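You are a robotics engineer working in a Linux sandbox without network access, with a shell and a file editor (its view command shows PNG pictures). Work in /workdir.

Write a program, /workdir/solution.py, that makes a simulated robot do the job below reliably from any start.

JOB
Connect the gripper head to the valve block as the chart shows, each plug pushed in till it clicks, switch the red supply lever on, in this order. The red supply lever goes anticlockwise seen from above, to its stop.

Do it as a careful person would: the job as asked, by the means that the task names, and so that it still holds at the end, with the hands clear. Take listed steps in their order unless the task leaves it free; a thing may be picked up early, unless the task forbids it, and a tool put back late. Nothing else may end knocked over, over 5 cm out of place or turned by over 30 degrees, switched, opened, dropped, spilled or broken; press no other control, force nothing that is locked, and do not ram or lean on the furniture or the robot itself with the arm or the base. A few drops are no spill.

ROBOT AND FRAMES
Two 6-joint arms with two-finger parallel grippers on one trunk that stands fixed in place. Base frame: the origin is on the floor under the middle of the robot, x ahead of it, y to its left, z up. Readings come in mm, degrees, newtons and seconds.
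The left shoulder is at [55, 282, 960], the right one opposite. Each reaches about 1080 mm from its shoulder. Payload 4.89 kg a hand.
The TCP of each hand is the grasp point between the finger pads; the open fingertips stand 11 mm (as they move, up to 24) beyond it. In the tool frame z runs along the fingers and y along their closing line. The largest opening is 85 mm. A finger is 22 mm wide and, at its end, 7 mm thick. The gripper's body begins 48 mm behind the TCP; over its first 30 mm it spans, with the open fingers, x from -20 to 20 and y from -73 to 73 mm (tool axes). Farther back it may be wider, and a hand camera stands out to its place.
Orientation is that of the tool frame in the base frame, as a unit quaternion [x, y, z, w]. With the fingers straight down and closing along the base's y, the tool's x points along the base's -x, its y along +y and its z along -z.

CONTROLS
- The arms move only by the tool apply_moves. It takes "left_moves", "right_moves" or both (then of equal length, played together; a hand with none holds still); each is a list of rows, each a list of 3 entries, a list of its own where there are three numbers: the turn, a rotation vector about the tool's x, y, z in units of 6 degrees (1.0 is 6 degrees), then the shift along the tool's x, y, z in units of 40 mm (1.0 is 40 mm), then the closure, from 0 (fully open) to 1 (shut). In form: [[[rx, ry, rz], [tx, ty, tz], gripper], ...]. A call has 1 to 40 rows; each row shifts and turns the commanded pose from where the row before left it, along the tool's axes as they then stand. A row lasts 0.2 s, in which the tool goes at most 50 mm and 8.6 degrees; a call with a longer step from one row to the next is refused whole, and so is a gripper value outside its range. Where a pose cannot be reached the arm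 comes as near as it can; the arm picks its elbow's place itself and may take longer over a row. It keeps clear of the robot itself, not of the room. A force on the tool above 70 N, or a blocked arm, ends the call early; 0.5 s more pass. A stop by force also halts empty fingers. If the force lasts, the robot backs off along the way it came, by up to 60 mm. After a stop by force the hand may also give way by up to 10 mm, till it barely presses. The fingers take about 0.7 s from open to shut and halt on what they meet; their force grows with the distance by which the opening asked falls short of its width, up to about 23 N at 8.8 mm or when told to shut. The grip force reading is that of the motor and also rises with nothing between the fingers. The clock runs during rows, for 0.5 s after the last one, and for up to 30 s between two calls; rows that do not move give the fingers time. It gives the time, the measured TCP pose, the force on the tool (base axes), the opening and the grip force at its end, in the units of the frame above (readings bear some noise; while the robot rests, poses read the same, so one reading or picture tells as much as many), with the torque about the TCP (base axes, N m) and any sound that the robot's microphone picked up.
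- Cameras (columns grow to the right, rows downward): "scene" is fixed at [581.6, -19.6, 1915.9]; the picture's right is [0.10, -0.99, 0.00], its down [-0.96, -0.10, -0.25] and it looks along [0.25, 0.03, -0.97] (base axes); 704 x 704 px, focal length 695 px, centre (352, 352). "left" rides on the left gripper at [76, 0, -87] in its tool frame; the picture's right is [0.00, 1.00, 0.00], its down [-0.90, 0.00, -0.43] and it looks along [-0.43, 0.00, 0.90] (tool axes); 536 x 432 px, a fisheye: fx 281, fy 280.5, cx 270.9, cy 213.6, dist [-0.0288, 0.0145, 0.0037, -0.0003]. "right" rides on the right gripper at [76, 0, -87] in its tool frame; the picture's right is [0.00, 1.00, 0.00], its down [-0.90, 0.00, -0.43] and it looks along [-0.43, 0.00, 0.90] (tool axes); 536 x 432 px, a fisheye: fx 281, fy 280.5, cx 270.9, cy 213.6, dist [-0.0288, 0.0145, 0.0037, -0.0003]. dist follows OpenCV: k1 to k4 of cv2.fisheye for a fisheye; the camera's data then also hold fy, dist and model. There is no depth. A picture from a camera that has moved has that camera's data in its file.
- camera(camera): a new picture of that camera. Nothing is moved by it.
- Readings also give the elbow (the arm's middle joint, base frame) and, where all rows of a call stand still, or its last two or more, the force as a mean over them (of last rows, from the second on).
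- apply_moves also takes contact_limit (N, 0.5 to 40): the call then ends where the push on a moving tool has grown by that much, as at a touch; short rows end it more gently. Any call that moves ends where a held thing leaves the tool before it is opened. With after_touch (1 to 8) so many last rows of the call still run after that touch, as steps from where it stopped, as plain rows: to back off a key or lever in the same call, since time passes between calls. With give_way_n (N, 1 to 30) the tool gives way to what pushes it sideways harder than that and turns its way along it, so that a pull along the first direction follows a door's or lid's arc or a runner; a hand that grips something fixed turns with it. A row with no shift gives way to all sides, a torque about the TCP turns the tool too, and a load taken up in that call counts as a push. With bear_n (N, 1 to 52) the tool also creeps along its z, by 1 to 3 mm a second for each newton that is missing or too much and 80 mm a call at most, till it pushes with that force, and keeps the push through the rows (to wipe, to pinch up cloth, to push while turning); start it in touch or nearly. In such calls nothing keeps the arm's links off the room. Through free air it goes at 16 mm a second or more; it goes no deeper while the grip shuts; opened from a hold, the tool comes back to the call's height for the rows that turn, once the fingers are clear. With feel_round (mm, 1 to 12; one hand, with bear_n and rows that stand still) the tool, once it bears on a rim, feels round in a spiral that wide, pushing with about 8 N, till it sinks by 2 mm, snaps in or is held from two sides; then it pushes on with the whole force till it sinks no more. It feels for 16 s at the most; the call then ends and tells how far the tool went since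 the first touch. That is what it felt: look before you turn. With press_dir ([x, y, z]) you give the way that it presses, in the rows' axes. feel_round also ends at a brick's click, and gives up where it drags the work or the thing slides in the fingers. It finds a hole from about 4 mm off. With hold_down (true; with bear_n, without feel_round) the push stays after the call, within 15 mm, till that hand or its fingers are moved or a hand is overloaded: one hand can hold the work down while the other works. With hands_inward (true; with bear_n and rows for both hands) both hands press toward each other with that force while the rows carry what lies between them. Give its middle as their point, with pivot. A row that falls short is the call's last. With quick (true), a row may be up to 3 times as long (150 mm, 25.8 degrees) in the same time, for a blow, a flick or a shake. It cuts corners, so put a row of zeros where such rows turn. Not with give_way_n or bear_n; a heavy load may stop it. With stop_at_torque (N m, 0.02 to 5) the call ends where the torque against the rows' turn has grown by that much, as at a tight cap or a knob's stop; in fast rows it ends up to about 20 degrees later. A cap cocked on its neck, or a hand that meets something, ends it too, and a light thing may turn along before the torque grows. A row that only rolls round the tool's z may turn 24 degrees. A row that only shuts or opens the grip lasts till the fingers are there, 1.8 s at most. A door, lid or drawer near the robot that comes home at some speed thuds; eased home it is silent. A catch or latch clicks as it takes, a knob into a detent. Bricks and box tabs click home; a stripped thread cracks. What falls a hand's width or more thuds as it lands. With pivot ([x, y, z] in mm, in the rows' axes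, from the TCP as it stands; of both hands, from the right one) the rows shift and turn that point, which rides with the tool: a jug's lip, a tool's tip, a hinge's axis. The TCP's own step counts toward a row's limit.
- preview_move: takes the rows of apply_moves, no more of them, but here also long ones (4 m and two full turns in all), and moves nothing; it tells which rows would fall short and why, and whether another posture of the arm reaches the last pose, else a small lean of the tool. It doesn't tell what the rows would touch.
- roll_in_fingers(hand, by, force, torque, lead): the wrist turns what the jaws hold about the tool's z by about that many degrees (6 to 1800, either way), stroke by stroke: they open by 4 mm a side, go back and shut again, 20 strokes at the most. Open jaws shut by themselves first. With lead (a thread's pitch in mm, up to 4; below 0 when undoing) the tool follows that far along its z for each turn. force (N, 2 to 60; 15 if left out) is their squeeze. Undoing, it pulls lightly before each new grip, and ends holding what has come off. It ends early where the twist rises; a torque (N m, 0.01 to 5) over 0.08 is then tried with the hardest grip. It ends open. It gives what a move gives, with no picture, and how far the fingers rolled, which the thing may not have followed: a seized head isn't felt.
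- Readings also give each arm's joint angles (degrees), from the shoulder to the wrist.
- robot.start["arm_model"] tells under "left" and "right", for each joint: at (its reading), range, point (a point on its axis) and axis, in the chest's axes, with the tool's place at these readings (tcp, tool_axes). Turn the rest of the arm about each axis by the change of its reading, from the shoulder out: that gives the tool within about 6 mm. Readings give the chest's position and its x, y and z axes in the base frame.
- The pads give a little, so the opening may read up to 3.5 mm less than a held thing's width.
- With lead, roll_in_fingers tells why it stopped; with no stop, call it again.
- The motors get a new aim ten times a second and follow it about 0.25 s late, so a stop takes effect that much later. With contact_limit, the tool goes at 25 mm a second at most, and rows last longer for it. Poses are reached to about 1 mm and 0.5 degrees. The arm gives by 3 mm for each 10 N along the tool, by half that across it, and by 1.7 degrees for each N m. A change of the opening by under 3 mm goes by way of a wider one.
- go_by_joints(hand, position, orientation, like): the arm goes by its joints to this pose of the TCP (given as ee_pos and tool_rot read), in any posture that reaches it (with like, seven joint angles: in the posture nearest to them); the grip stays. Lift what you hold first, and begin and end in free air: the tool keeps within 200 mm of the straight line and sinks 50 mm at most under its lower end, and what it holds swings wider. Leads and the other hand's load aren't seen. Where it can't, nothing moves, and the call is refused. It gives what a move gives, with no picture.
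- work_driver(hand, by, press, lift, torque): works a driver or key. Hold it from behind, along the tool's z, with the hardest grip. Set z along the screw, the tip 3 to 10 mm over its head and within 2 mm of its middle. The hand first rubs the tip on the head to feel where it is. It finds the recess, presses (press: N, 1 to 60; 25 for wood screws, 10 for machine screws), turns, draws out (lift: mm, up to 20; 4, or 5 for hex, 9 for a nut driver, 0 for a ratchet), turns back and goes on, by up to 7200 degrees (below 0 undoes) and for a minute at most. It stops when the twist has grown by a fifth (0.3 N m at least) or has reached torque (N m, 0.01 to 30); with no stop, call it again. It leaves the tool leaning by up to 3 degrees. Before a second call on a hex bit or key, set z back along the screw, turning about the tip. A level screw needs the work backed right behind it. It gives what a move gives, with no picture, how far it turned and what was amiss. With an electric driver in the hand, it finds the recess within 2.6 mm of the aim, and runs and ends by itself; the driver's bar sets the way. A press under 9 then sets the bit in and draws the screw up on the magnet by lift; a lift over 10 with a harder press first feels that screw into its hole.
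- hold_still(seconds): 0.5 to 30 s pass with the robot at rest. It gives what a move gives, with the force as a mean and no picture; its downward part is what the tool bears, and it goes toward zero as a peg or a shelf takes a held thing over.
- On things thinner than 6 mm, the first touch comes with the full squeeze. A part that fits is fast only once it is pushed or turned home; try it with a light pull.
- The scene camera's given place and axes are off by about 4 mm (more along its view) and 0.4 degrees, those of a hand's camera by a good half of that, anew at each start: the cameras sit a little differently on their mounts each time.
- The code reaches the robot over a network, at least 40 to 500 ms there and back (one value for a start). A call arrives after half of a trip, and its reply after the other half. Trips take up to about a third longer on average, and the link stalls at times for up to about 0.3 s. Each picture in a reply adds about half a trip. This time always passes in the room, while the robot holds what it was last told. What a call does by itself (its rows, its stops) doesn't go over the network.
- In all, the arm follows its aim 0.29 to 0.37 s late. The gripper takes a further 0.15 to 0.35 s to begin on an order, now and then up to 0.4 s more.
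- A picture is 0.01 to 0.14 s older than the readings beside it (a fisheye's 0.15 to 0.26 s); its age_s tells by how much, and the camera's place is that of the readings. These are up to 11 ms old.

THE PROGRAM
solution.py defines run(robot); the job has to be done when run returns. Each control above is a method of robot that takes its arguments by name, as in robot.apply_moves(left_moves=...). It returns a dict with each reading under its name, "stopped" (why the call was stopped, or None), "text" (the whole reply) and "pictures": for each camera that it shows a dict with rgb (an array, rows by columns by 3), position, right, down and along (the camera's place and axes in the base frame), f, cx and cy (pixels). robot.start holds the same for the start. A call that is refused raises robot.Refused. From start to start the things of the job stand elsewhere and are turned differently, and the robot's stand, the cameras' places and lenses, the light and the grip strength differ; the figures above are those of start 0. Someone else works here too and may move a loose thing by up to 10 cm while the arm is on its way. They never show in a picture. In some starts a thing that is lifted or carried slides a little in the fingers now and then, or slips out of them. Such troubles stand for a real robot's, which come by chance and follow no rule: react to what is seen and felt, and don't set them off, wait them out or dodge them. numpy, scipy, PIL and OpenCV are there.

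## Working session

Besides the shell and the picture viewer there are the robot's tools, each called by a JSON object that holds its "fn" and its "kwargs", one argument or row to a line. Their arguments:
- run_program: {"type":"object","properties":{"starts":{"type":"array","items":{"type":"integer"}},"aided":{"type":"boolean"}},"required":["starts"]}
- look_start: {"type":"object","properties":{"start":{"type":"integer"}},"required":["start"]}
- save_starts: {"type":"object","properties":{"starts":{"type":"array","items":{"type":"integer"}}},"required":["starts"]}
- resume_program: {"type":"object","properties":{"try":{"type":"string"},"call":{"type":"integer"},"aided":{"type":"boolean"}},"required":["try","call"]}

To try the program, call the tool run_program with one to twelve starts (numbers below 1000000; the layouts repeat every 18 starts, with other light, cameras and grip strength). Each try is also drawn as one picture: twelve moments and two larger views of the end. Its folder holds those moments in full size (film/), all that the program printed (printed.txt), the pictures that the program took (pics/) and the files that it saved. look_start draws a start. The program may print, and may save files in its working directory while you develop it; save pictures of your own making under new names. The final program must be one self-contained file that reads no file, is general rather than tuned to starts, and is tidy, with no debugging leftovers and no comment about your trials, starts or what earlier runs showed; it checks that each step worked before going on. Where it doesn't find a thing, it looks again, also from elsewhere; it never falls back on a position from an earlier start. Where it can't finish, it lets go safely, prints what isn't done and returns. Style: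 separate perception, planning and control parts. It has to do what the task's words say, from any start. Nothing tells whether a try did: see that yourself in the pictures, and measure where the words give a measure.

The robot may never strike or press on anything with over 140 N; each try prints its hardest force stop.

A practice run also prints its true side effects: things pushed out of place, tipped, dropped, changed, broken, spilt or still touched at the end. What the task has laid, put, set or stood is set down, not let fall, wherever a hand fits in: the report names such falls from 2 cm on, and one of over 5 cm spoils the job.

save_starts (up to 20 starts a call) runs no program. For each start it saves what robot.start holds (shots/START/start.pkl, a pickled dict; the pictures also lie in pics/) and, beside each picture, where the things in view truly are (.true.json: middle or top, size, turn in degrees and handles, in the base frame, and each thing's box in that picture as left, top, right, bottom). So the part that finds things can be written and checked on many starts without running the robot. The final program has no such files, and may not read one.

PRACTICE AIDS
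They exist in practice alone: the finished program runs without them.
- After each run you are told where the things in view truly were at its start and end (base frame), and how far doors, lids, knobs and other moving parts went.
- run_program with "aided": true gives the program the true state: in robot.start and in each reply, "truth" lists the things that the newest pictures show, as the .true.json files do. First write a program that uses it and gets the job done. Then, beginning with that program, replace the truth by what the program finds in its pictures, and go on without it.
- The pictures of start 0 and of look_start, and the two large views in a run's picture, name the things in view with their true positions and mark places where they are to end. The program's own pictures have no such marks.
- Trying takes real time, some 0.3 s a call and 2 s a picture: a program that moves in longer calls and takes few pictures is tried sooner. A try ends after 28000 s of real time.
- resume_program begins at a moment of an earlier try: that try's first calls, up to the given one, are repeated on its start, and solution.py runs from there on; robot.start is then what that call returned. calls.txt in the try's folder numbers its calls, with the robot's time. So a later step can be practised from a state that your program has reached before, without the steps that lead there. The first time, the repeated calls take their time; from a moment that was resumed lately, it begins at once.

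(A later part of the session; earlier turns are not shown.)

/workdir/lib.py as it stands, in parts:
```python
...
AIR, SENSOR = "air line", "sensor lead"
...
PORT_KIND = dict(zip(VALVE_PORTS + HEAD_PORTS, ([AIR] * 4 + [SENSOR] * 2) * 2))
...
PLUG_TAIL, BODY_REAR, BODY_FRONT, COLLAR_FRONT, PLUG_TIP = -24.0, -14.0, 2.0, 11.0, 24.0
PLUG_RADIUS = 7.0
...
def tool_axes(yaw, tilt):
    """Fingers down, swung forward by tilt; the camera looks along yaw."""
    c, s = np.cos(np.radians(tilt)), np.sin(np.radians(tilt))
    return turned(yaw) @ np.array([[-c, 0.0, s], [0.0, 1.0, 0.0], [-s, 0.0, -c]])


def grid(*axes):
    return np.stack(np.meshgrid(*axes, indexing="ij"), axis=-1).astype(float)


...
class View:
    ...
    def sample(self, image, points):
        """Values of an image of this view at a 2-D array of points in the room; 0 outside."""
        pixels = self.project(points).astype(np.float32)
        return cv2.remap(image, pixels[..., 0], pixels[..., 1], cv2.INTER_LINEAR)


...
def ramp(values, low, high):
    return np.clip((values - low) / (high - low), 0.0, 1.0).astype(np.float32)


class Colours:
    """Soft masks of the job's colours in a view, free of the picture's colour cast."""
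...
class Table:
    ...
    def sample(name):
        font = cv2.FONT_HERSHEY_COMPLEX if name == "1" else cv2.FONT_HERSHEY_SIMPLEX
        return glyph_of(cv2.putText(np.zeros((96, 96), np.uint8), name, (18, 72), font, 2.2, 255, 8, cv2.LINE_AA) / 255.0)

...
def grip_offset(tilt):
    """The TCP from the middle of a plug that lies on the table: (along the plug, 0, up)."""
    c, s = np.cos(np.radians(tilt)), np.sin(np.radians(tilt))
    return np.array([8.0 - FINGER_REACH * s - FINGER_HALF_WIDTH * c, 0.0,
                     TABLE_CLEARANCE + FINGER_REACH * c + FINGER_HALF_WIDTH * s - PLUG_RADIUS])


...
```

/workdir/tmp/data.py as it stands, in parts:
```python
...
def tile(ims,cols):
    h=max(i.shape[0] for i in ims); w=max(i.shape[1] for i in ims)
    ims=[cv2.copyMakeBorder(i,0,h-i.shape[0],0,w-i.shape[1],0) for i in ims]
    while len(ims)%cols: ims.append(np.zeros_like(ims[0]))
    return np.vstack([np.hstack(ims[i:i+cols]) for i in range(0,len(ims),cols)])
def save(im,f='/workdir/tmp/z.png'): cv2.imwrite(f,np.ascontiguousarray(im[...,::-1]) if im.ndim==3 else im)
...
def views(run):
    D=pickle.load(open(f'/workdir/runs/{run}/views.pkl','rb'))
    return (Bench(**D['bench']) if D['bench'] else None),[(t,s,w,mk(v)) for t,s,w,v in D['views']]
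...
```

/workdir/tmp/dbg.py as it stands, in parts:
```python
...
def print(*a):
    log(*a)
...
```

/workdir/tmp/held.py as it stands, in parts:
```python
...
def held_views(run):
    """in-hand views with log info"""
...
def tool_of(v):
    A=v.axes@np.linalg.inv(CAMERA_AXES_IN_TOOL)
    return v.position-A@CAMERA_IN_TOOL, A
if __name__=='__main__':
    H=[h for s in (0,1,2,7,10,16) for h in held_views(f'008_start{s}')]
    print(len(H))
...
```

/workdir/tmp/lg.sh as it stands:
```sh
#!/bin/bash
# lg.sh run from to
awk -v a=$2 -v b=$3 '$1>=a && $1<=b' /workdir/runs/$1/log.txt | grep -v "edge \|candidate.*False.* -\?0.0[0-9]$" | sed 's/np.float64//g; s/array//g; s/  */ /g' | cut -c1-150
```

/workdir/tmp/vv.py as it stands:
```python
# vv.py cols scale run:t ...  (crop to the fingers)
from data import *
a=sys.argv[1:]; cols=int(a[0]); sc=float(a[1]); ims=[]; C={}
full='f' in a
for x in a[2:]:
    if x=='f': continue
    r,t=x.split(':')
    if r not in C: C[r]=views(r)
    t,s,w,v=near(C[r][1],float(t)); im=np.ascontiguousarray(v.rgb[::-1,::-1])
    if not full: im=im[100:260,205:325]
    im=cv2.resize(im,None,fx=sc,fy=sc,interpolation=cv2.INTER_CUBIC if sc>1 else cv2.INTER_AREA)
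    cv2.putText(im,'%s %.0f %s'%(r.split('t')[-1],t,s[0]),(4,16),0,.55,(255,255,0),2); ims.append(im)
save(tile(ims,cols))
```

View /workdir/tmp/z.png

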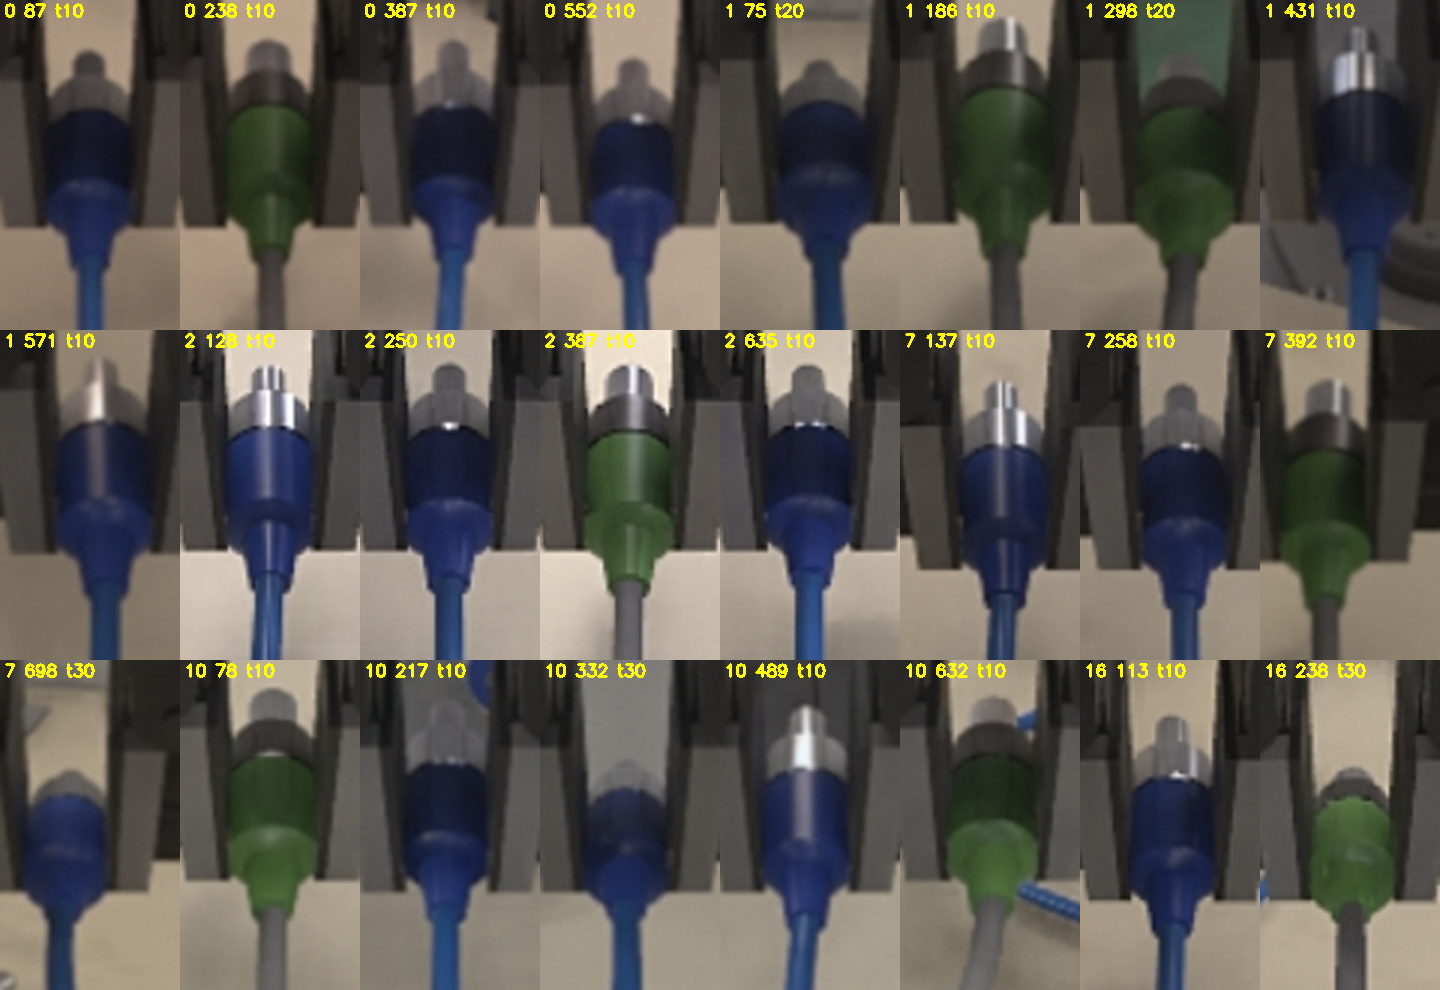

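```bash
cd /workdir/tmp && cat > fit1.py <<'E'
from held import *
PIN={AIR:2.9,SENSOR:4.0}
def plug_outline(points, eye, kind, blur):
    rays = points - eye
    lean, skew = rays[:, 0] / rays[:, 2], rays[:, 1] / rays[:, 2]
    along, across = eye[0] - eye[2] * lean, eye[1] - eye[2] * skew
    stretch = np.sqrt(1.0 + skew ** 2)
    miss = np.abs(across) / stretch
    nearest = along - lean * across * skew / stretch ** 2
    lengthwise = np.sqrt(1+lean**2/stretch**2)
    def soft(inside):
        return 0.5 + 0.5 * np.tanh(inside / blur)
    def cylinder(rear, front, radius):
        chord = lean * np.sqrt(np.maximum(radius ** 2 - miss ** 2, 0.0)) / stretch
        cover = soft(radius - miss) * soft((nearest + np.abs(chord) - rear)/lengthwise) * soft((front - nearest + np.abs(chord))/lengthwise)
        return cover, nearest + chord
    barrel, entry = cylinder(BODY_REAR, BODY_FRONT, PLUG_RADIUS)
    collar = cylinder(BODY_FRONT, COLLAR_FRONT, 6.4)[0]
    relief = np.maximum(cylinder(PLUG_TAIL, BODY_REAR, 3.0)[0],cylinder(PLUG_TAIL+5, BODY_REAR, 3.6)[0])
    pin = cylinder(COLLAR_FRONT, PLUG_TIP, PIN[kind])[0]
    coloured = np.maximum(barrel, relief)
    return coloured, np.maximum(np.maximum(coloured, collar), pin)
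def pitched(p):
    return Rotation.from_euler('y',-p,degrees=True).as_matrix()
def measure(view,kind,centre,axes,dbg=None):
    eye=(view.position-centre)@axes
    g=grid(np.arange(-42,52,0.6),np.arange(-8.8,8.9,0.4),[0.0])[:,:,0]
    C=Colours(view)
    layers=view.sample(C.layers,g@axes.T+centre)
    light,red,blue=np.moveaxis(layers,-1,0)
    tint=blue+0.5*red if kind==AIR else np.minimum(-red,-blue)
    body=view.sample(C.body[kind],g@axes.T+centre)
    gap=(np.abs(g[...,1])<5.2)&(g[...,0]>0)
    ground=np.median(layers[gap&(g[...,0]>35)],axis=0)
    thing=ramp(np.linalg.norm((layers-ground)*[1,1.5,1.5],axis=-1),0.08,0.25)
    plain=1-thing[gap&(g[...,0]>35)].mean()
    P=g.reshape(-1,3); b=body.ravel(); th=thing.ravel(); gp=gap.ravel()
    def model(x):
        R=pitched(x[3]); return plug_outline((P-x[:3])@R,(eye-x[:3])@R,kind,0.7)
    def res(x):
        c,w=model(x)
        return np.r_[b-c,(th-w)[gp],x[:3]/[4,1.5,2]*3]
    fit=min((least_squares(res,[0,0,0,p],x_scale=[1,1,1,3],max_nfev=25) for p in (-12,0,12)),key=lambda f:f.cost)
    c,w=model(fit.x)
    if dbg is not None:
        rgb=view.sample(view.rgb,g@axes.T+centre)
        sh=g.shape[:2]
        d=np.dstack([b.reshape(sh),c.reshape(sh),c.reshape(sh)])*255; e=np.dstack([th.reshape(sh),w.reshape(sh),w.reshape(sh)])*255*gap[...,None]
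        dbg.append(np.hstack([np.clip(rgb*1.4,0,255),d,e]).astype(np.uint8)[::-1])
    return fit.x,np.sum((b-c)**2)/(np.sum(b**2)+np.sum(c**2)),np.mean((th-w)[gp]**2),plain
def expected(h):
    p,A=tool_of(h['v']); c,s=np.cos(np.radians(h['tilt'])),np.sin(np.radians(h['tilt']))
    B=A@tool_axes(0,h['tilt']).T
    return p-B@grip_offset(h['tilt']),B
if __name__=='__main__':
    H=[h for s in (0,1,2,7,10,16) for h in held_views(f'008_start{s}')]
    dbg=[]
    for h in H:
        if h['n']: continue
        x,m1,m2,pl=measure(h['v'],PORT_KIND[h['port']],*expected(h),dbg)
        cv2.putText(dbg[-1:][0].copy(),'',(0,0),0,1,0)
        print(h['run'][9:],int(h['t']),h['port'],'t%d'%h['tilt'],x.round(1),'%.2f %.3f %.2f'%(m1,m2,pl),h['res'][:70])
    save(tile([cv2.resize(d,None,fx=1.4,fy=1.4) for d in dbg[::2][:32]],8))
E
time python3 fit1.py
```

```text
0 87 2 t10 [ 2.2 -0.1 -2.1 -1.5] 0.04 0.008 1.00 0,0:2.7 P9.5 f-23.9 z5.6 snap
0 140 D t10 [ 2.2 -0.1 -0.8 -2.3] 0.04 0.007 1.00 0,0:3.3 P12.5 f-15.8 z4.9 snap
0 180 5 t10 [ 1.7 -0.1 -1.7 -3.3] 0.03 0.121 0.62 
0 237 F t10 [ 3.7 -0.1 -1.6 -2.1] 0.03 0.010 1.00 0,0:3.1 P13.0 f-13.9 z2.8 snap
0 289 5 t10 [ 2.1 -0.2 -1.6 -4.1] 0.03 0.033 0.95 0,0:2.7 P11.4 f-19.2 z2.6 snap
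0 337 B t20 [ 3.3 -0.8 -3.1 -8.7] 0.05 0.113 0.80 0,0:2.8 P12.9 f-12.6 z0.6 snap
0 387 1 t10 [ 3.9 -0.5  1.6 52.1] 0.14 0.186 0.22 0,0:-0.3 0,2.5:-0.3 0,-2.5:3.4 P12.4 f-14.7 z4.3 snap
0 436 4 t10 [ 2.5 -0.7 -3.1  3.6] 0.05 0.093 0.98 0,0:3.0 P12.6 f-18.5 z4.6 snap
0 488 C t10 [ 1.9 -0.7 -2.3 -3.7] 0.05 0.008 1.00 0,0:2.6 P12.6 f-12.5 z1.5 snap
0 552 A t10 [ 1.6 -0.7 -3.3 -1.7] 0.05 0.007 1.00 
0 580 A t0 [ 1.5 -0.7 -2.7 -2.2] 0.05 0.006 1.00 0,0:3.0 P12.5 f-15. z2.7 snap
0 635 3 t10 [  0.2  -0.6  -1.5 -11.4] 0.04 0.009 1.00 0,0:3.5 P4.2 f-3.6 z1.3 NO
1 74 2 t20 [ 1.4 -2.1  1.8  1.7] 0.03 0.026 1.00 0,0:3.1 P12.1 f-17.6 z1.6 snap
1 117 D t10 [ 2.8 -2.   2.5  2.5] 0.03 0.024 1.00 0,0:2.9 P11.9 f-16.2 z2.7 snap
1 146 5 t10 [ 2.4 -1.9  0.4  9.1] 0.12 0.093 0.90 0,0:3.3 P12.8 f-12.9 z0.4 snap
1 186 F t10 [ 4.1 -1.9  0.9  2.6] 0.05 0.019 0.96 0,0:2.8 P12.7 f-15.2 z1.1 snap
1 217 B t10 [ 1.5 -2.2  1.3  6.5] 0.04 0.139 0.71 0,0:2.7 P12.0 f-19.2 z1.4 snap
1 260 1 t10 [ 2.  -2.   1.9  3.7] 0.04 0.027 1.00 0,0:2.7 P12.5 f-13.2 z2.7 snap
1 298 E t20 [ 1.7 -1.9  0.9  3.5] 0.03 0.017 0.93 0,0:3.4 P13.3 f-16.3 z0.1 snap
1 340 6 t10 [ 2.3 -1.9  0.5  3.5] 0.06 0.020 1.00 0,0:2.6 P13.1 f-12.7 z1.3 snap
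1 380 4 t10 [ 2.1 -1.1 -2.3  0.1] 0.05 0.010 1.00 0,0:3.3 P12.5 f-10.6 z1.8 snap
1 430 C t10 [ 2.  -2.1  0.7  4.2] 0.09 0.059 1.00 0,0:2.2 P11.0 f-22.8 z3.4 snap
1 474 3 t40 [ 9.4 -1.  -2.8 -0.3] 0.08 0.012 0.93 
1 508 3 t10 [ 0.7 -1.5 -0.8  7. ] 0.05 0.325 0.30 0,0:3.1 P11.3 f-20.1 z-2.3 NO
1 571 A t10 [ 0.7 -2.1  2.2  1.8] 0.06 0.038 1.00 0,0:-0.9 0,2.5:2.0 P11.8 f-18.3 z0.2 snap
1 619 3 t10 [ 2.4 -2.   2.   1.6] 0.04 0.022 1.00 0,0:2.5 P12.2 f-14.2 z4.4 snap
2 79 2 t10 [ 5.  -0.1 -0.5  0.7] 0.03 0.010 1.00 0,0:3.2 P11.7 f-22.7 z4.4 snap
2 127 D t10 [ 2.9 -0.1  0.4 -0.2] 0.05 0.015 1.00 0,0:1.8 P13.3 f-19.2 z-1.8 snap
2 163 5 t10 [ 4.2  0.  -1.2 10.6] 0.03 0.117 0.65 0,0:3.3 P12.9 f-11. z1. snap
2 212 F t10 [ 3.6  0.1 -0.2 -3.7] 0.02 0.010 1.00 0,0:4.3 P13.7 f-12.7 z2.7 snap
2 249 B t10 [ 3.3 -0.  -0.2  2.5] 0.03 0.012 1.00 0,0:-0.5 0,2.5:-0.4 0,-2.5:4.4 P12.5 f-10.5 z4.3 snap
2 310 1 t10 [ 2.9 -0.1  0.3 -0.3] 0.04 0.013 1.00 0,0:2.8 P11.4 f-24.2 z6.2 snap
2 343 6 t20 [ 1.4 -0.2  0.3 -0.3] 0.03 0.014 1.00 0,0:3.3 P12.9 f-16.9 z-1.4 snap
2 387 E t10 [ 3.  -0.1 -0.6 -0.2] 0.07 0.016 1.00 0,0:3.8 P12.5 f-15.6 z0.4 snap
2 439 4 t20 [ 3.9 -0.2 -0.7  1.3] 0.04 0.070 0.91 0,0:3.2 P12.9 f-14.1 z1.6 snap
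2 484 C t10 [ 3.8 -0.1  0.8  9. ] 0.03 0.017 0.95 0,0:1.1 0,2.5:0.8 0,-2.5:1.0 0,5:0.9 2.2,0:1.1 -2.2,0:1.1 0,-5:3.4 P11
2 634 3 t10 [ 3.9 -0.  -0.4  1. ] 0.03 0.012 1.00 0,0:-0.9 0,2.5:-0.9 0,-2.5:-1.0 0,5:-0.9 2.2,0:1.8 P12.3 f-25.7 z6.4 s
2 700 A t10 [ 1.4 -0.1 -0.1  1. ] 0.03 0.013 1.00 0,0:2.7 P12.5 f-14.9 z3.5 snap
7 88 2 t20 [ 1.3 -2.1 -2.2 -2. ] 0.04 0.055 0.97 0,0:2.8 P11.8 f-12.7 z0.5 snap
7 137 D t10 [ 0.3 -2.1 -1.1 -0.8] 0.06 0.042 1.00 0,0:4.5 P11.6 f-16.1 z-0.1 snap
7 174 B t10 [ 2.2 -2.1 -1.9  0.4] 0.05 0.036 1.00 0,0:3.1 P11.8 f-15.8 z4.8 snap
7 222 1 t10 [-0.8 -2.  -1.2 -2.8] 0.05 0.169 0.50 0,0:3.2 P12.1 f-20.4 z5.1 snap
7 257 A t10 [ 0.5 -2.1 -1.9 -0.3] 0.04 0.030 1.00 0,0:-1.2 0,2.5:2.3 P12.5 f-19.9 z0.5 snap
7 306 3 t10 [ 1.1 -2.1 -1.6 15.9] 0.08 0.194 0.74 0,0:2.5 P12.2 f-13.2 z4. snap
7 346 5 t10 [ 1.5  3.3 -2.2 -3. ] 0.09 0.210 0.82 0,0:3.4 P13.1 f-11.8 z4.6 snap
7 391 F t10 [ 0.6  3.3 -2.2 -2.7] 0.08 0.209 0.82 0,0:3.4 P12.3 f-13.3 z1.7 snap
7 428 6 t10 [ 0.5  3.3 -2.5 -2.9] 0.08 0.212 0.82 0,0:2.5 P12.6 f-16.1 z1.7 snap
7 474 E t10 [ 0.7  3.3 -2.3 -5.3] 0.09 0.210 0.82 0,0:3.4 P12.4 f-17.2 z5.2 snap
7 697 C t30 [ 2.5  3.1 -1.6 -1.4] 0.04 0.208 0.80 0,0:4.4 P13.2 f-10. z1.2 snap
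7 746 4 t10 [-0.4 -2.1 -1.2 -1.3] 0.03 0.030 0.98 0,0:-1.5 0,2.5:-1.2 0,-2.5:-1.3 0,5:-1.3 2.2,0:-1.5 -2.2,0:-1.4 0,-5:-
7 812 4 t10 [-0.8 -1.8  3.9 49. ] 0.09 0.239 0.06 0,0:3.1 P11.9 f-22.2 z5.2 snap
10 77 F t10 [ 3.5 -0.6 -0.   1. ] 0.02 0.012 1.00 0,0:-1.3 0,2.5:-1.1 0,-2.5:1.1 0,5:-1.1 2.2,0:3.1 P12.1 f-16.2 z3.6 sn
10 142 5 t10 [ 2.1  0.4 -2.7  0.4] 0.05 0.010 1.00 0,0:4.2 P11.6 f-21.2 z6. snap
10 174 D t10 [ 2.9  0.4 -1.  -0.2] 0.03 0.009 1.00 0,0:2.9 P11.7 f-18.8 z3.4 snap
10 217 2 t10 [ -0.4   0.3  -0.6 -21.3] 0.15 0.080 0.85 0,0:2.8 P11.5 f-22.4 z3.9 snap
10 251 B t10 [ 3.5  0.4 -0.9 -1. ] 0.03 0.007 1.00 0,0:2.6 P12.0 f-16. z3.2 snap
10 297 1 t10 [ 3.1  0.5 -1.7  0.3] 0.07 0.017 1.00 0,0:2.4 P12.1 f-20.7 z5.7 snap
10 331 4 t30 [ 3.9  0.4 -2.1 -3.4] 0.04 0.016 1.00 0,0:4.0 P13.0 f-13.9 z3.4 snap
10 379 C t10 [ 2.6  0.5 -1.5 -0.5] 0.10 0.044 1.00 0,0:2.6 P11.4 f-17.5 z4. snap
10 442 3 t10 [ 2.1  0.5 -2.  -3.6] 0.03 0.285 0.33 0,0:2.5 P12.6 f-14.5 z0.8 snap
10 489 A t10 [ 1.9  0.5 -1.3  1.6] 0.08 0.030 0.96 0,0:4.9 P11.3 f-19.3 z5.3 snap
10 529 E t30 [ 5.3 -0.5  0.2 -2.2] 0.03 0.018 0.92 0,0:1.4 0,2.5:1.5 P2.6 f-1.8 z-0.5 NO
10 597 E t10 [ 5.6 -0.1 -2.8 22.4] 0.23 0.191 0.55 
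10 632 E t10 [ 3.9 -0.7 -1.4 -1.9] 0.06 0.017 1.00 0,0:2.2 P12.2 f-16.1 z5. snap
10 676 6 t10 [ 4.7 -0.7 -0.3  1.9] 0.08 0.021 0.95 0,0:3.1 P12.5 f-14.8 z2.3 snap
16 72 2 t10 [ 0.2 -0.6 -2.4  2.5] 0.04 0.007 1.00 0,0:4.0 P11.2 f-15.5 z0.6 snap
16 113 D t10 [ 1.  -0.5 -2.5 -2.1] 0.04 0.005 1.00 0,0:2.4 P11.1 f-18.9 z1.1 snap
16 142 B t10 [ 1.2 -0.5 -2.2 -1.8] 0.04 0.006 1.00 0,0:3.0 P12.1 f-17.3 z6.3 snap
16 185 1 t10 [-0.2 -0.5 -2.4 -1.7] 0.04 0.006 1.00 0,0:2.9 P12.1 f-18.7 z3.7 snap
16 238 5 t30 [ 3.1 -0.5 -2.2 -1.3] 0.04 0.015 1.00 0,0:2.9 P13.9 f-8.4 z1.8 snap
16 285 F t10 [ 1.1 -0.4 -3.  -1.3] 0.04 0.114 0.64 0,0:3.5 P13.0 f-12.2 z-1.6 snap
16 321 C t40 [ 1.6  0.  -1.8  4.7] 0.02 0.054 0.82 0,0:-3.6 0,2.5:-3.3 0,-2.5:1.9 P5.5 f-2.3 z-0.5 NO
16 376 4 t10 [-0.6 -0.6 -2.2 -2. ] 0.04 0.165 0.64 0,0:3.2 P13.0 f-13.4 z2.9 snap
16 503 3 t0 [ 6.6  2.   1.2 -1.4] 0.10 0.105 0.81 0,0:1.7 P1.9 f-3.1 z0.3 NO
real	0m55.093s
user	0m39.290s
sys	0m9.322s
```

View /workdir/tmp/z.png

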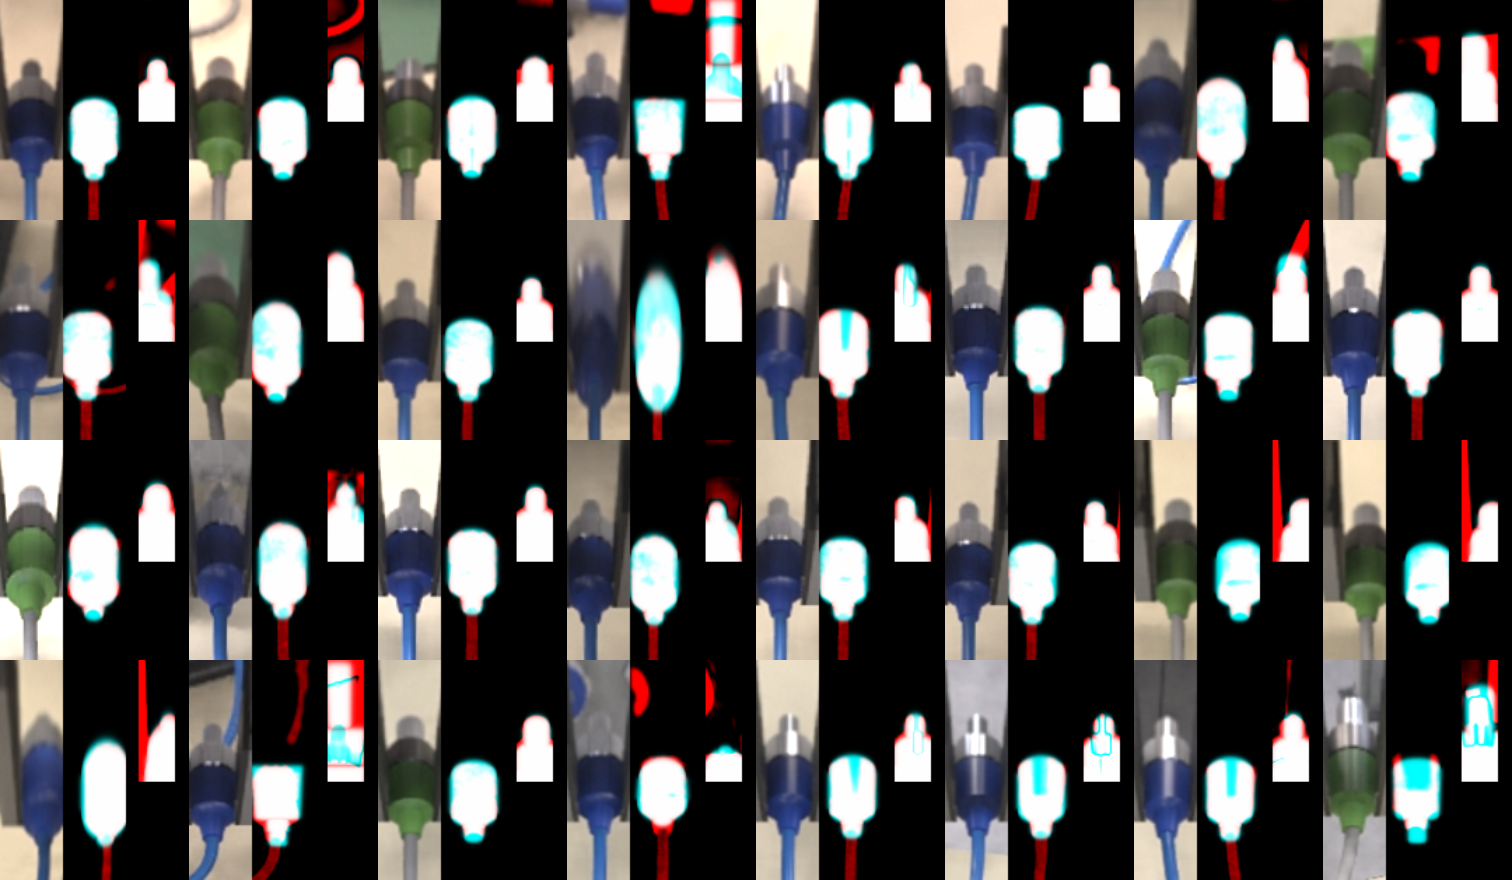

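```bash
cd /workdir && grep -B2 "doesn't lie" runs/008_start{1,2,7,10}/log.txt | cut -c10-150 | sed 's/np.float64//g; s/array//g; s/  */ /g'; cd tmp; python3 vv.py 3 0.9 f 008_start16:420 008_start16:496 008_start16:416 008_start0:674 008_start7:676 008_start7:661
```

```text
start2/log.txt- 408 LEAD C right [-36.1 392.1 7. ] yaw -11 tilt 10 twist 0 cost 1.6 Q [-115. -345. 7.] plugs 4
start2/log.txt- 415 hover None None
start2/log.txt: 415 Trouble: the plug doesn't lie as it seemed to

start2/log.txt- 548 LEAD A right [146.7 185.7 7. ] yaw 16 tilt 0 twist -12 cost 6.3 Q [-115. -255. 7.] plugs 3
start2/log.txt- 554 hover None None
start2/log.txt: 554 Trouble: the plug doesn't lie as it seemed to

start7/log.txt- 619 LEAD C right [ 41.6 -244.9 7. ] yaw -51 tilt 0 twist -24 cost 10.7 Q [-145. -240. 7.] plugs 2
start7/log.txt- 624 hover None None
start7/log.txt: 624 Trouble: the plug doesn't lie as it seemed to
start7/log.txt- 634 LEAD C right [ 43.9 -270.3 7. ] yaw -8 tilt 20 twist 24 cost 11.6 Q [-135. -240. 7.] plugs 2
start7/log.txt- 638 hover (([0.2, 0.2, 0. ]), -2, (0.03)) None
start7/log.txt: 638 Trouble: the plug doesn't lie as it seemed to

start7/log.txt- 671 LEAD C right [ 47.8 -273.3 7. ] yaw 1 tilt 20 twist 12 cost 9.9 Q [-145. -255. 7.] plugs 2
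start7/log.txt- 676 hover (([0.1, 0.9, 0. ]), -1, (0.03)) None
start7/log.txt: 676 Trouble: the plug doesn't lie as it seemed to

start10/log.txt- 405 LEAD 3 left [143. 394.5 7. ] yaw -16 tilt 10 twist 0 cost 0.0 Q [-115. 315. 7.] plugs 5
start10/log.txt- 409 hover None None
start10/log.txt: 409 Trouble: the plug doesn't lie as it seemed to
```

View /workdir/tmp/z.png

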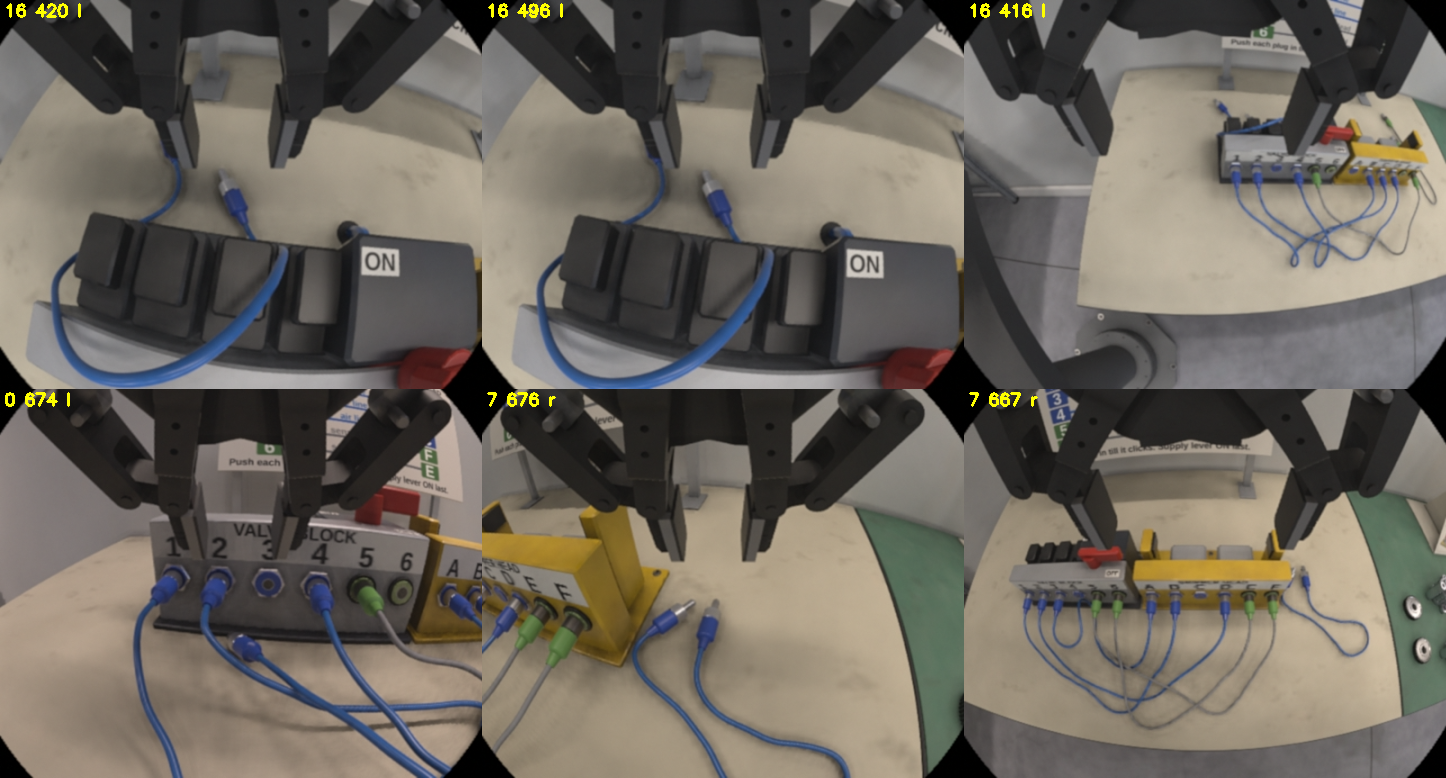

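```bash
cd /workdir && tmp/lg.sh 008_start7 495 650; cat runs/008_start7/printed.txt | tail; grep -n -i "stop\|force" runs/008_start7/calls.txt | head
```

```text
 532 drag Grasp(side='right', plug=Plug(kind='air line', centre=([ 91.8, -245.8, 7. ]), yaw=(60.657432124606714), misfit=0.0, since=0), position=([ 94
 542 lowered [ 2. -2.7 -1. ] [0.1 0.5 0.9] None
 546 pinched 2.8 [ 1.4 -0.3 0. ]
 595 drag Grasp(side='right', plug=Plug(kind='air line', centre=([ -32. , -280.2, 7. ]), yaw=(23.13873056216488), misfit=0.0, since=0), position=([ 82
 604 lowered [ 0.8 -0.6 -0.5] [0.1 0.9 0.2] None
 606 pinched 3.3 [ 0.2 0.4 -0.1]
 619 LEAD C right [ 41.6 -244.9 7. ] yaw -51 tilt 0 twist -24 cost 10.7 Q [-145. -240. 7.] plugs 2
 624 hover None None
 624 Trouble: the plug doesn't lie as it seemed to
 634 LEAD C right [ 43.9 -270.3 7. ] yaw -8 tilt 20 twist 24 cost 11.6 Q [-135. -240. 7.] plugs 2
 638 hover (([0.2, 0.2, 0. ]), -2, (0.03)) None
 638 Trouble: the plug doesn't lie as it seemed to
 647 LEAD C right [ 43.4 -270.7 7. ] yaw -9 tilt 30 twist 24 cost 13.9 Q [-145. -255. 7.] plugs 2
867.6 5   868 Done: all leads are connected and the supply is on.
```

View /workdir/runs/008_start7/film.png

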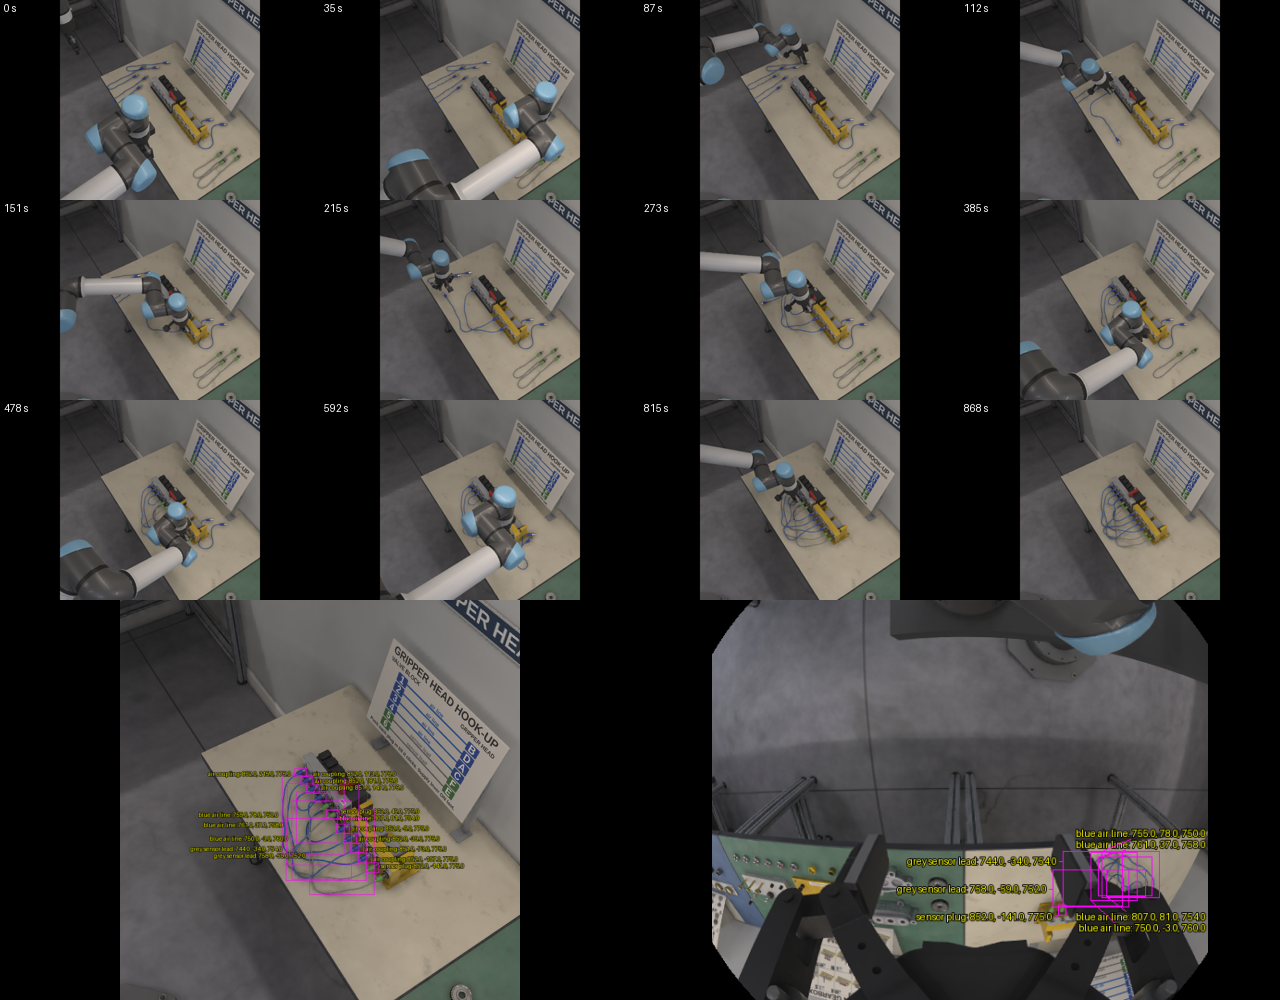

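View /workdir/runs/008_start16/film.png

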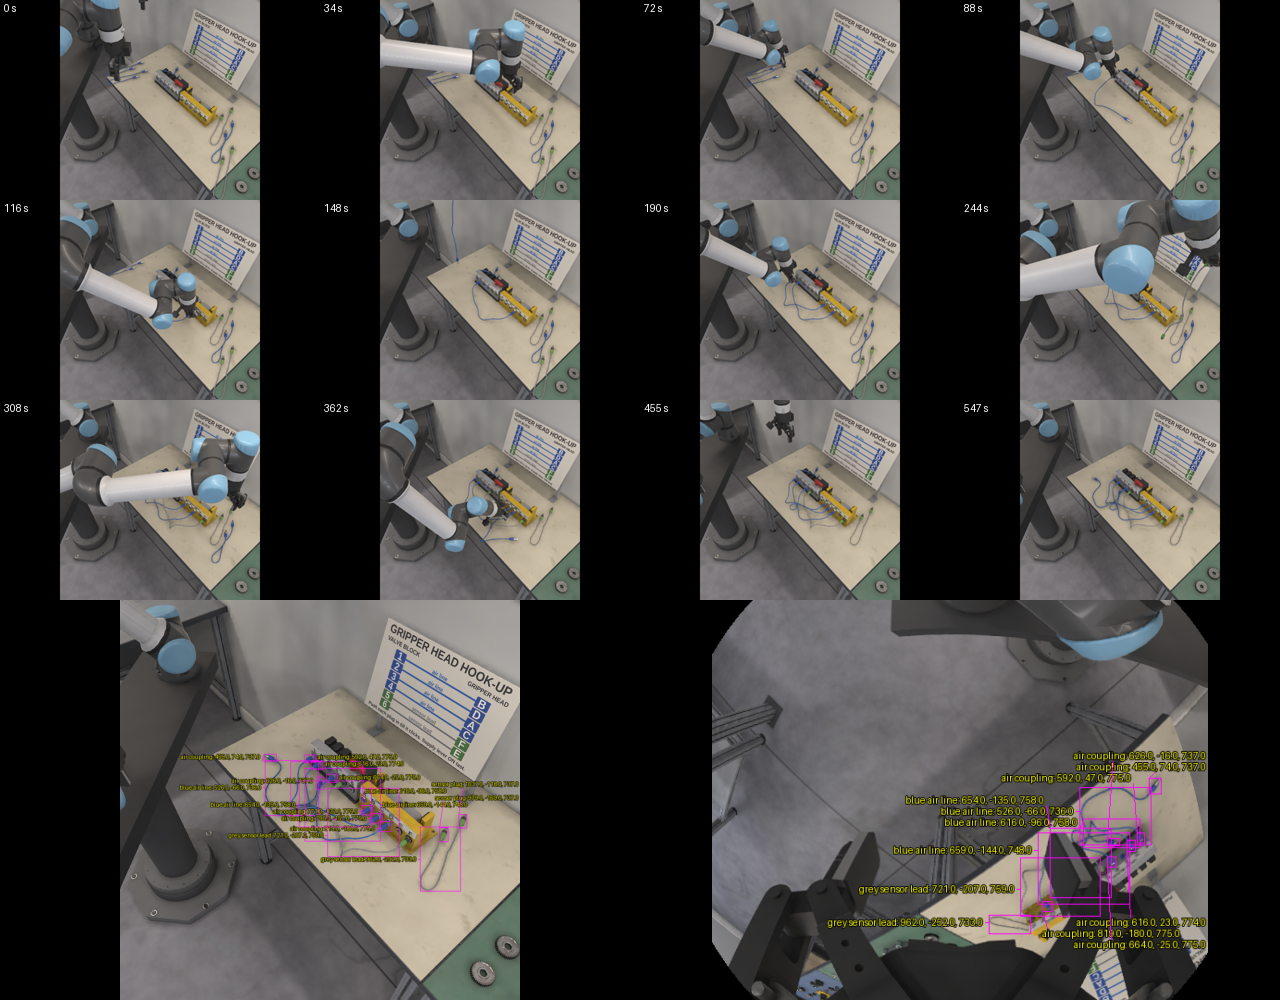

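```bash
cd /workdir && grep "LEAD\|END\|drag" runs/008_start16/log.txt | sed 's/np.float64//g; s/array//g; s/  */ /g' | cut -c1-120 | head -12; grep "calib" runs/008_start*/log.txt | cut -c1-220
```

```text
 60 LEAD 2 right [ -0.3 324.2 7. ] yaw -22 tilt 10 twist 0 cost 0.4 Q [-115. -15. 7.] plugs 11
 101 END D right [-123.5 -47.5 7. ] yaw -37 tilt 10 twist 0 cost 1.0
 130 LEAD B right [ 29.1 410.1 7. ] yaw -17 tilt 10 twist 0 cost 1.1 Q [-115. -240. 7.] plugs 9
 175 END 1 right [-121.1 -178.1 7. ] yaw -29 tilt 10 twist 0 cost 0.3
 209 LEAD 4 right [-45.9 401.1 7. ] yaw -16 tilt 10 twist 0 cost 1.6 Q [-115. -165. 7.] plugs 8
 226 LEAD 5 right [ -0.7 -389.2 7. ] yaw 28 tilt 30 twist 0 cost 2.4 Q [-75. 330. 7.] plugs 7
 273 END F right [-96.5 334. 7. ] yaw 60 tilt 10 twist 0 cost 0.2
 308 LEAD C right [ 120.1 -296.3 7. ] yaw 37 tilt 40 twist -12 cost 5.6 Q [-115. -270. 7.] plugs 5
 366 END 4 right [-104.2 -227.1 7. ] yaw -38 tilt 10 twist 0 cost 0.7
 416 LEAD 3 left [133. 142.6 7. ] yaw 33 tilt 0 twist -24 cost 8.4 Q [-115. 330. 7.] plugs 4
 430 LEAD 3 left [133. 142.6 7. ] yaw 33 tilt 0 twist -24 cost 11.4 Q [-115. 330. 7.] plugs 4
 441 LEAD 3 left [133. 142.6 7. ] yaw 33 tilt 0 twist -24 cost 14.3 Q [-115. 330. 7.] plugs 4
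runs/008_start0/log.txt:   53 calibration 48 [8, 4, 8, 4, 7, 5, 8, 4] [0.2 0.4] [812.3 -29.5 730.1   0.1   0.4   0.2  -6.7   0.1   0.2  -0.2   0.1  -1.   -1.6  -0.2   0.1   0. ]
runs/008_start1/log.txt:   45 calibration 51 [8, 5, 9, 4, 8, 5, 8, 4] [0.2 0.5] [ 862.6 -129.5  729.    -0.     0.9    0.9   -2.2    0.     0.1   -0.1    2.2   -0.5    9.7    0.     0.1    0. ]
runs/008_start10/log.txt:   46 calibration 51 [9, 4, 8, 5, 8, 4, 9, 4] [0.2 0.4] [862.5  69.  728.6   0.   -0.6  -0.8  -2.2  -0.3  -0.   -0.1  -0.5  -1.9   2.8   0.    0.1  -0.1]
runs/008_start16/log.txt:   44 calibration 50 [9, 5, 8, 4, 8, 4, 8, 4] [0.3 0.8] [736.6 -83.2 729.   45.1  -1.4  -0.6   4.3   0.1  -0.2  -0.    0.4   0.   -2.6  -0.2   0.2  -0.5]
runs/008_start2/log.txt:   48 calibration 49 [9, 5, 9, 4, 7, 4, 8, 3] [0.2 0.3] [737.3 -82.4 728.3  44.9   1.5  -1.3   2.4  -0.2  -0.   -0.1   0.4  -0.5   1.8   0.5   0.2   0.3]
runs/008_start7/log.txt:   48 calibration 48 [9, 4, 8, 5, 6, 4, 8, 4] [0.2 0.3] [862.7  20.5 729.4   0.1   1.9   1.3  -1.7  -0.1   0.1  -0.   -2.6   0.   -4.3  -0.   -0.2  -0.1]
```

```bash
cd /workdir/tmp && python3 - <<'E'
import cv2,glob,numpy as np
f=sorted(glob.glob('../runs/008_start16/film/*.png'))[:4]
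ims=[cv2.resize(cv2.imread(x)[100:400,100:450],None,fx=1.1,fy=1.1,interpolation=cv2.INTER_CUBIC) for x in f]
cv2.imwrite('z.png',np.hstack(ims))
E
cp z.png z2.png; python3 vv.py 4 0.7 f 008_start16:9 008_start16:13 008_start16:33 008_start16:37 008_start16:60 008_start16:68 008_start16:101 008_start16:130; python3 -c "
from data import *
b,V=views('008_start16'); print([(round(t),s) for t,s,w,v in V[:20]])"
```

```text
[(12, 'left'), (14, 'left'), (17, 'left'), (19, 'left'), (21, 'left'), (23, 'left'), (32, 'right'), (34, 'right'), (38, 'right'), (40, 'right'), (42, 'right'), (44, 'right'), (60, 'right'), (66, 'right'), (72, 'right'), (90, 'right'), (101, 'right'), (106, 'right'), (113, 'right'), (116, 'right')]
```

View /workdir/tmp/z2.png

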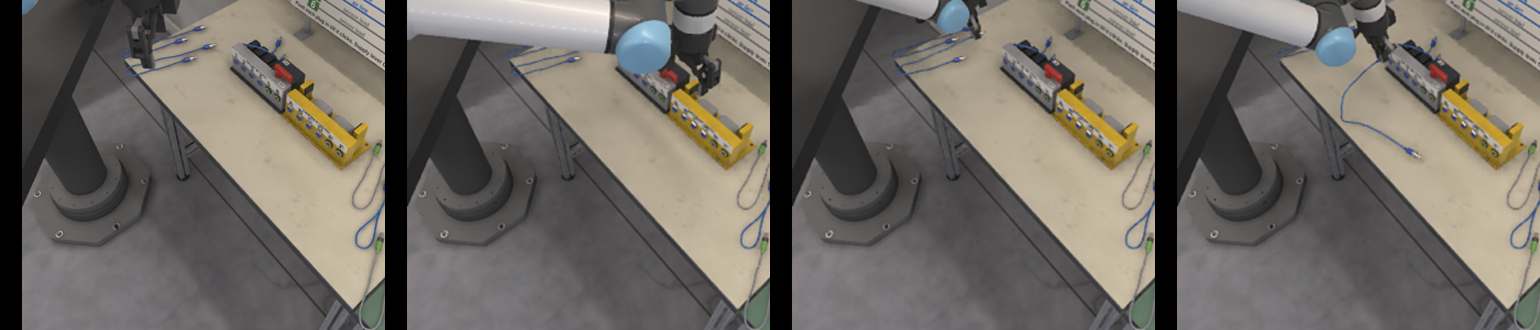

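```bash
cd /workdir && tmp/lg.sh 008_start16 200 230; tmp/lg.sh 008_start10 400 425; tmp/lg.sh 008_start10 575 632;  tmp/lg.sh 008_start2 400 430;  tmp/lg.sh 008_start2 545 630; tmp/lg.sh 008_start1 455 500; cd tmp; python3 vv.py 3 0.9 f 008_start16:199 008_start16:215 008_start10:409 008_start2:415 008_start2:554 008_start1:474
```

```text
 200 pushed depth 12.1 [-18.7 -2.7 3.7] heard: snap False
 203 Port 1: clicked in.
 209 LEAD 4 right [-45.9 401.1 7. ] yaw -16 tilt 10 twist 0 cost 1.6 Q [-115. -165. 7.] plugs 8
 216 hover None None
 216 Trouble: the plug doesn't lie as it seemed to
 226 LEAD 5 right [ -0.7 -389.2 7. ] yaw 28 tilt 30 twist 0 cost 2.4 Q [-75. 330. 7.] plugs 7
 405 LEAD 3 left [143. 394.5 7. ] yaw -16 tilt 10 twist 0 cost 0.0 Q [-115. 315. 7.] plugs 5
 409 hover None None
 409 Trouble: the plug doesn't lie as it seemed to
 425 LEAD 3 left [ -90.3 -212.6 7. ] yaw -10 tilt 10 twist 0 cost 0.2 Q [-115. 330. 7.] plugs 4
 583 LEAD E right [-230.5 -369.4 7. ] yaw -160 tilt 10 twist 0 cost 3.0 Q [ -65. -345. 7.] plugs 2
 591 hover (([-0.6, 1.3, 0. ]), -5, (0.03)) 1.8
 594 lowered [ 0.4 1.4 -0.3] [0.6 0.4 1.9] None
 596 shut 13.4 [ 1.1 -1.4 1.6]
 597 in hand 13.4 None
 597 Trouble: the plug has slipped in the fingers
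 620 LEAD E right [-113.8 -77.9 7. ] yaw 47 tilt 10 twist 0 cost 2.2 Q [-115. -345. 7.] plugs 1
 624 hover (([1.1, 0.4, 0. ]), 2, (0.03)) 3.5
 628 lowered [-0.8 1.3 0.8] [-0.3 -0.6 -0.3] None
 631 shut 14.0 [ 0.3 -0.9 -0.1]
 632 in hand 14.0 -0.25
 403 Port E: clicked in.
 408 LEAD C right [-36.1 392.1 7. ] yaw -11 tilt 10 twist 0 cost 1.6 Q [-115. -345. 7.] plugs 4
 415 hover None None
 415 Trouble: the plug doesn't lie as it seemed to
 426 LEAD 4 right [201.4 233.4 7. ] yaw 14 tilt 20 twist -24 cost 6.2 Q [-115. 315. 7.] plugs 3
 548 LEAD A right [146.7 185.7 7. ] yaw 16 tilt 0 twist -12 cost 6.3 Q [-115. -255. 7.] plugs 3
 554 hover None None
 554 Trouble: the plug doesn't lie as it seemed to
 600 drag Grasp(side='right', plug=Plug(kind='air line', centre=([ 97.6, -283.3, 7. ]), yaw=(15.520563460187617), misfit=0.0, since=0), position=([100
 607 lowered [-0.1 0.5 0.3] [ 0.7 -0.6 1.9] None
 610 pinched 2.8 [ 0.1 0.1 -0.4]
 623 LEAD 3 right [ 53.8 -277.5 7. ] yaw 13 tilt 10 twist 0 cost 3.0 Q [-115. 330. 7.] plugs 2
 626 hover (([1.8, 0. , 0. ]), 0, (0.03)) 3.6
 630 lowered [ 0.7 -1.8 1. ] [0.2 0.2 0.3] None
 462 LEAD 3 left [201.3 352.2 7. ] yaw 38 tilt 40 twist -12 cost 5.6 Q [-115. 330. 7.] plugs 2
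 466 hover (([0.1, 0. , 0. ]), -1, (0.03)) 6.7
 470 lowered [-0.6 -0.9 0.9] [ 0.8 -0.7 -0.2] None
 473 shut 14.1 [0. 0.4 0.3]
 474 in hand 14.1 None
 474 Trouble: the plug has slipped in the fingers
 493 LEAD 3 left [-99.6 193.7 7. ] yaw -82 tilt 10 twist 0 cost 3.8 Q [-95. 315. 7.] plugs 2
 498 hover (([-1.1, -1.3, 0. ]), -1, (0.04)) 3.3
```

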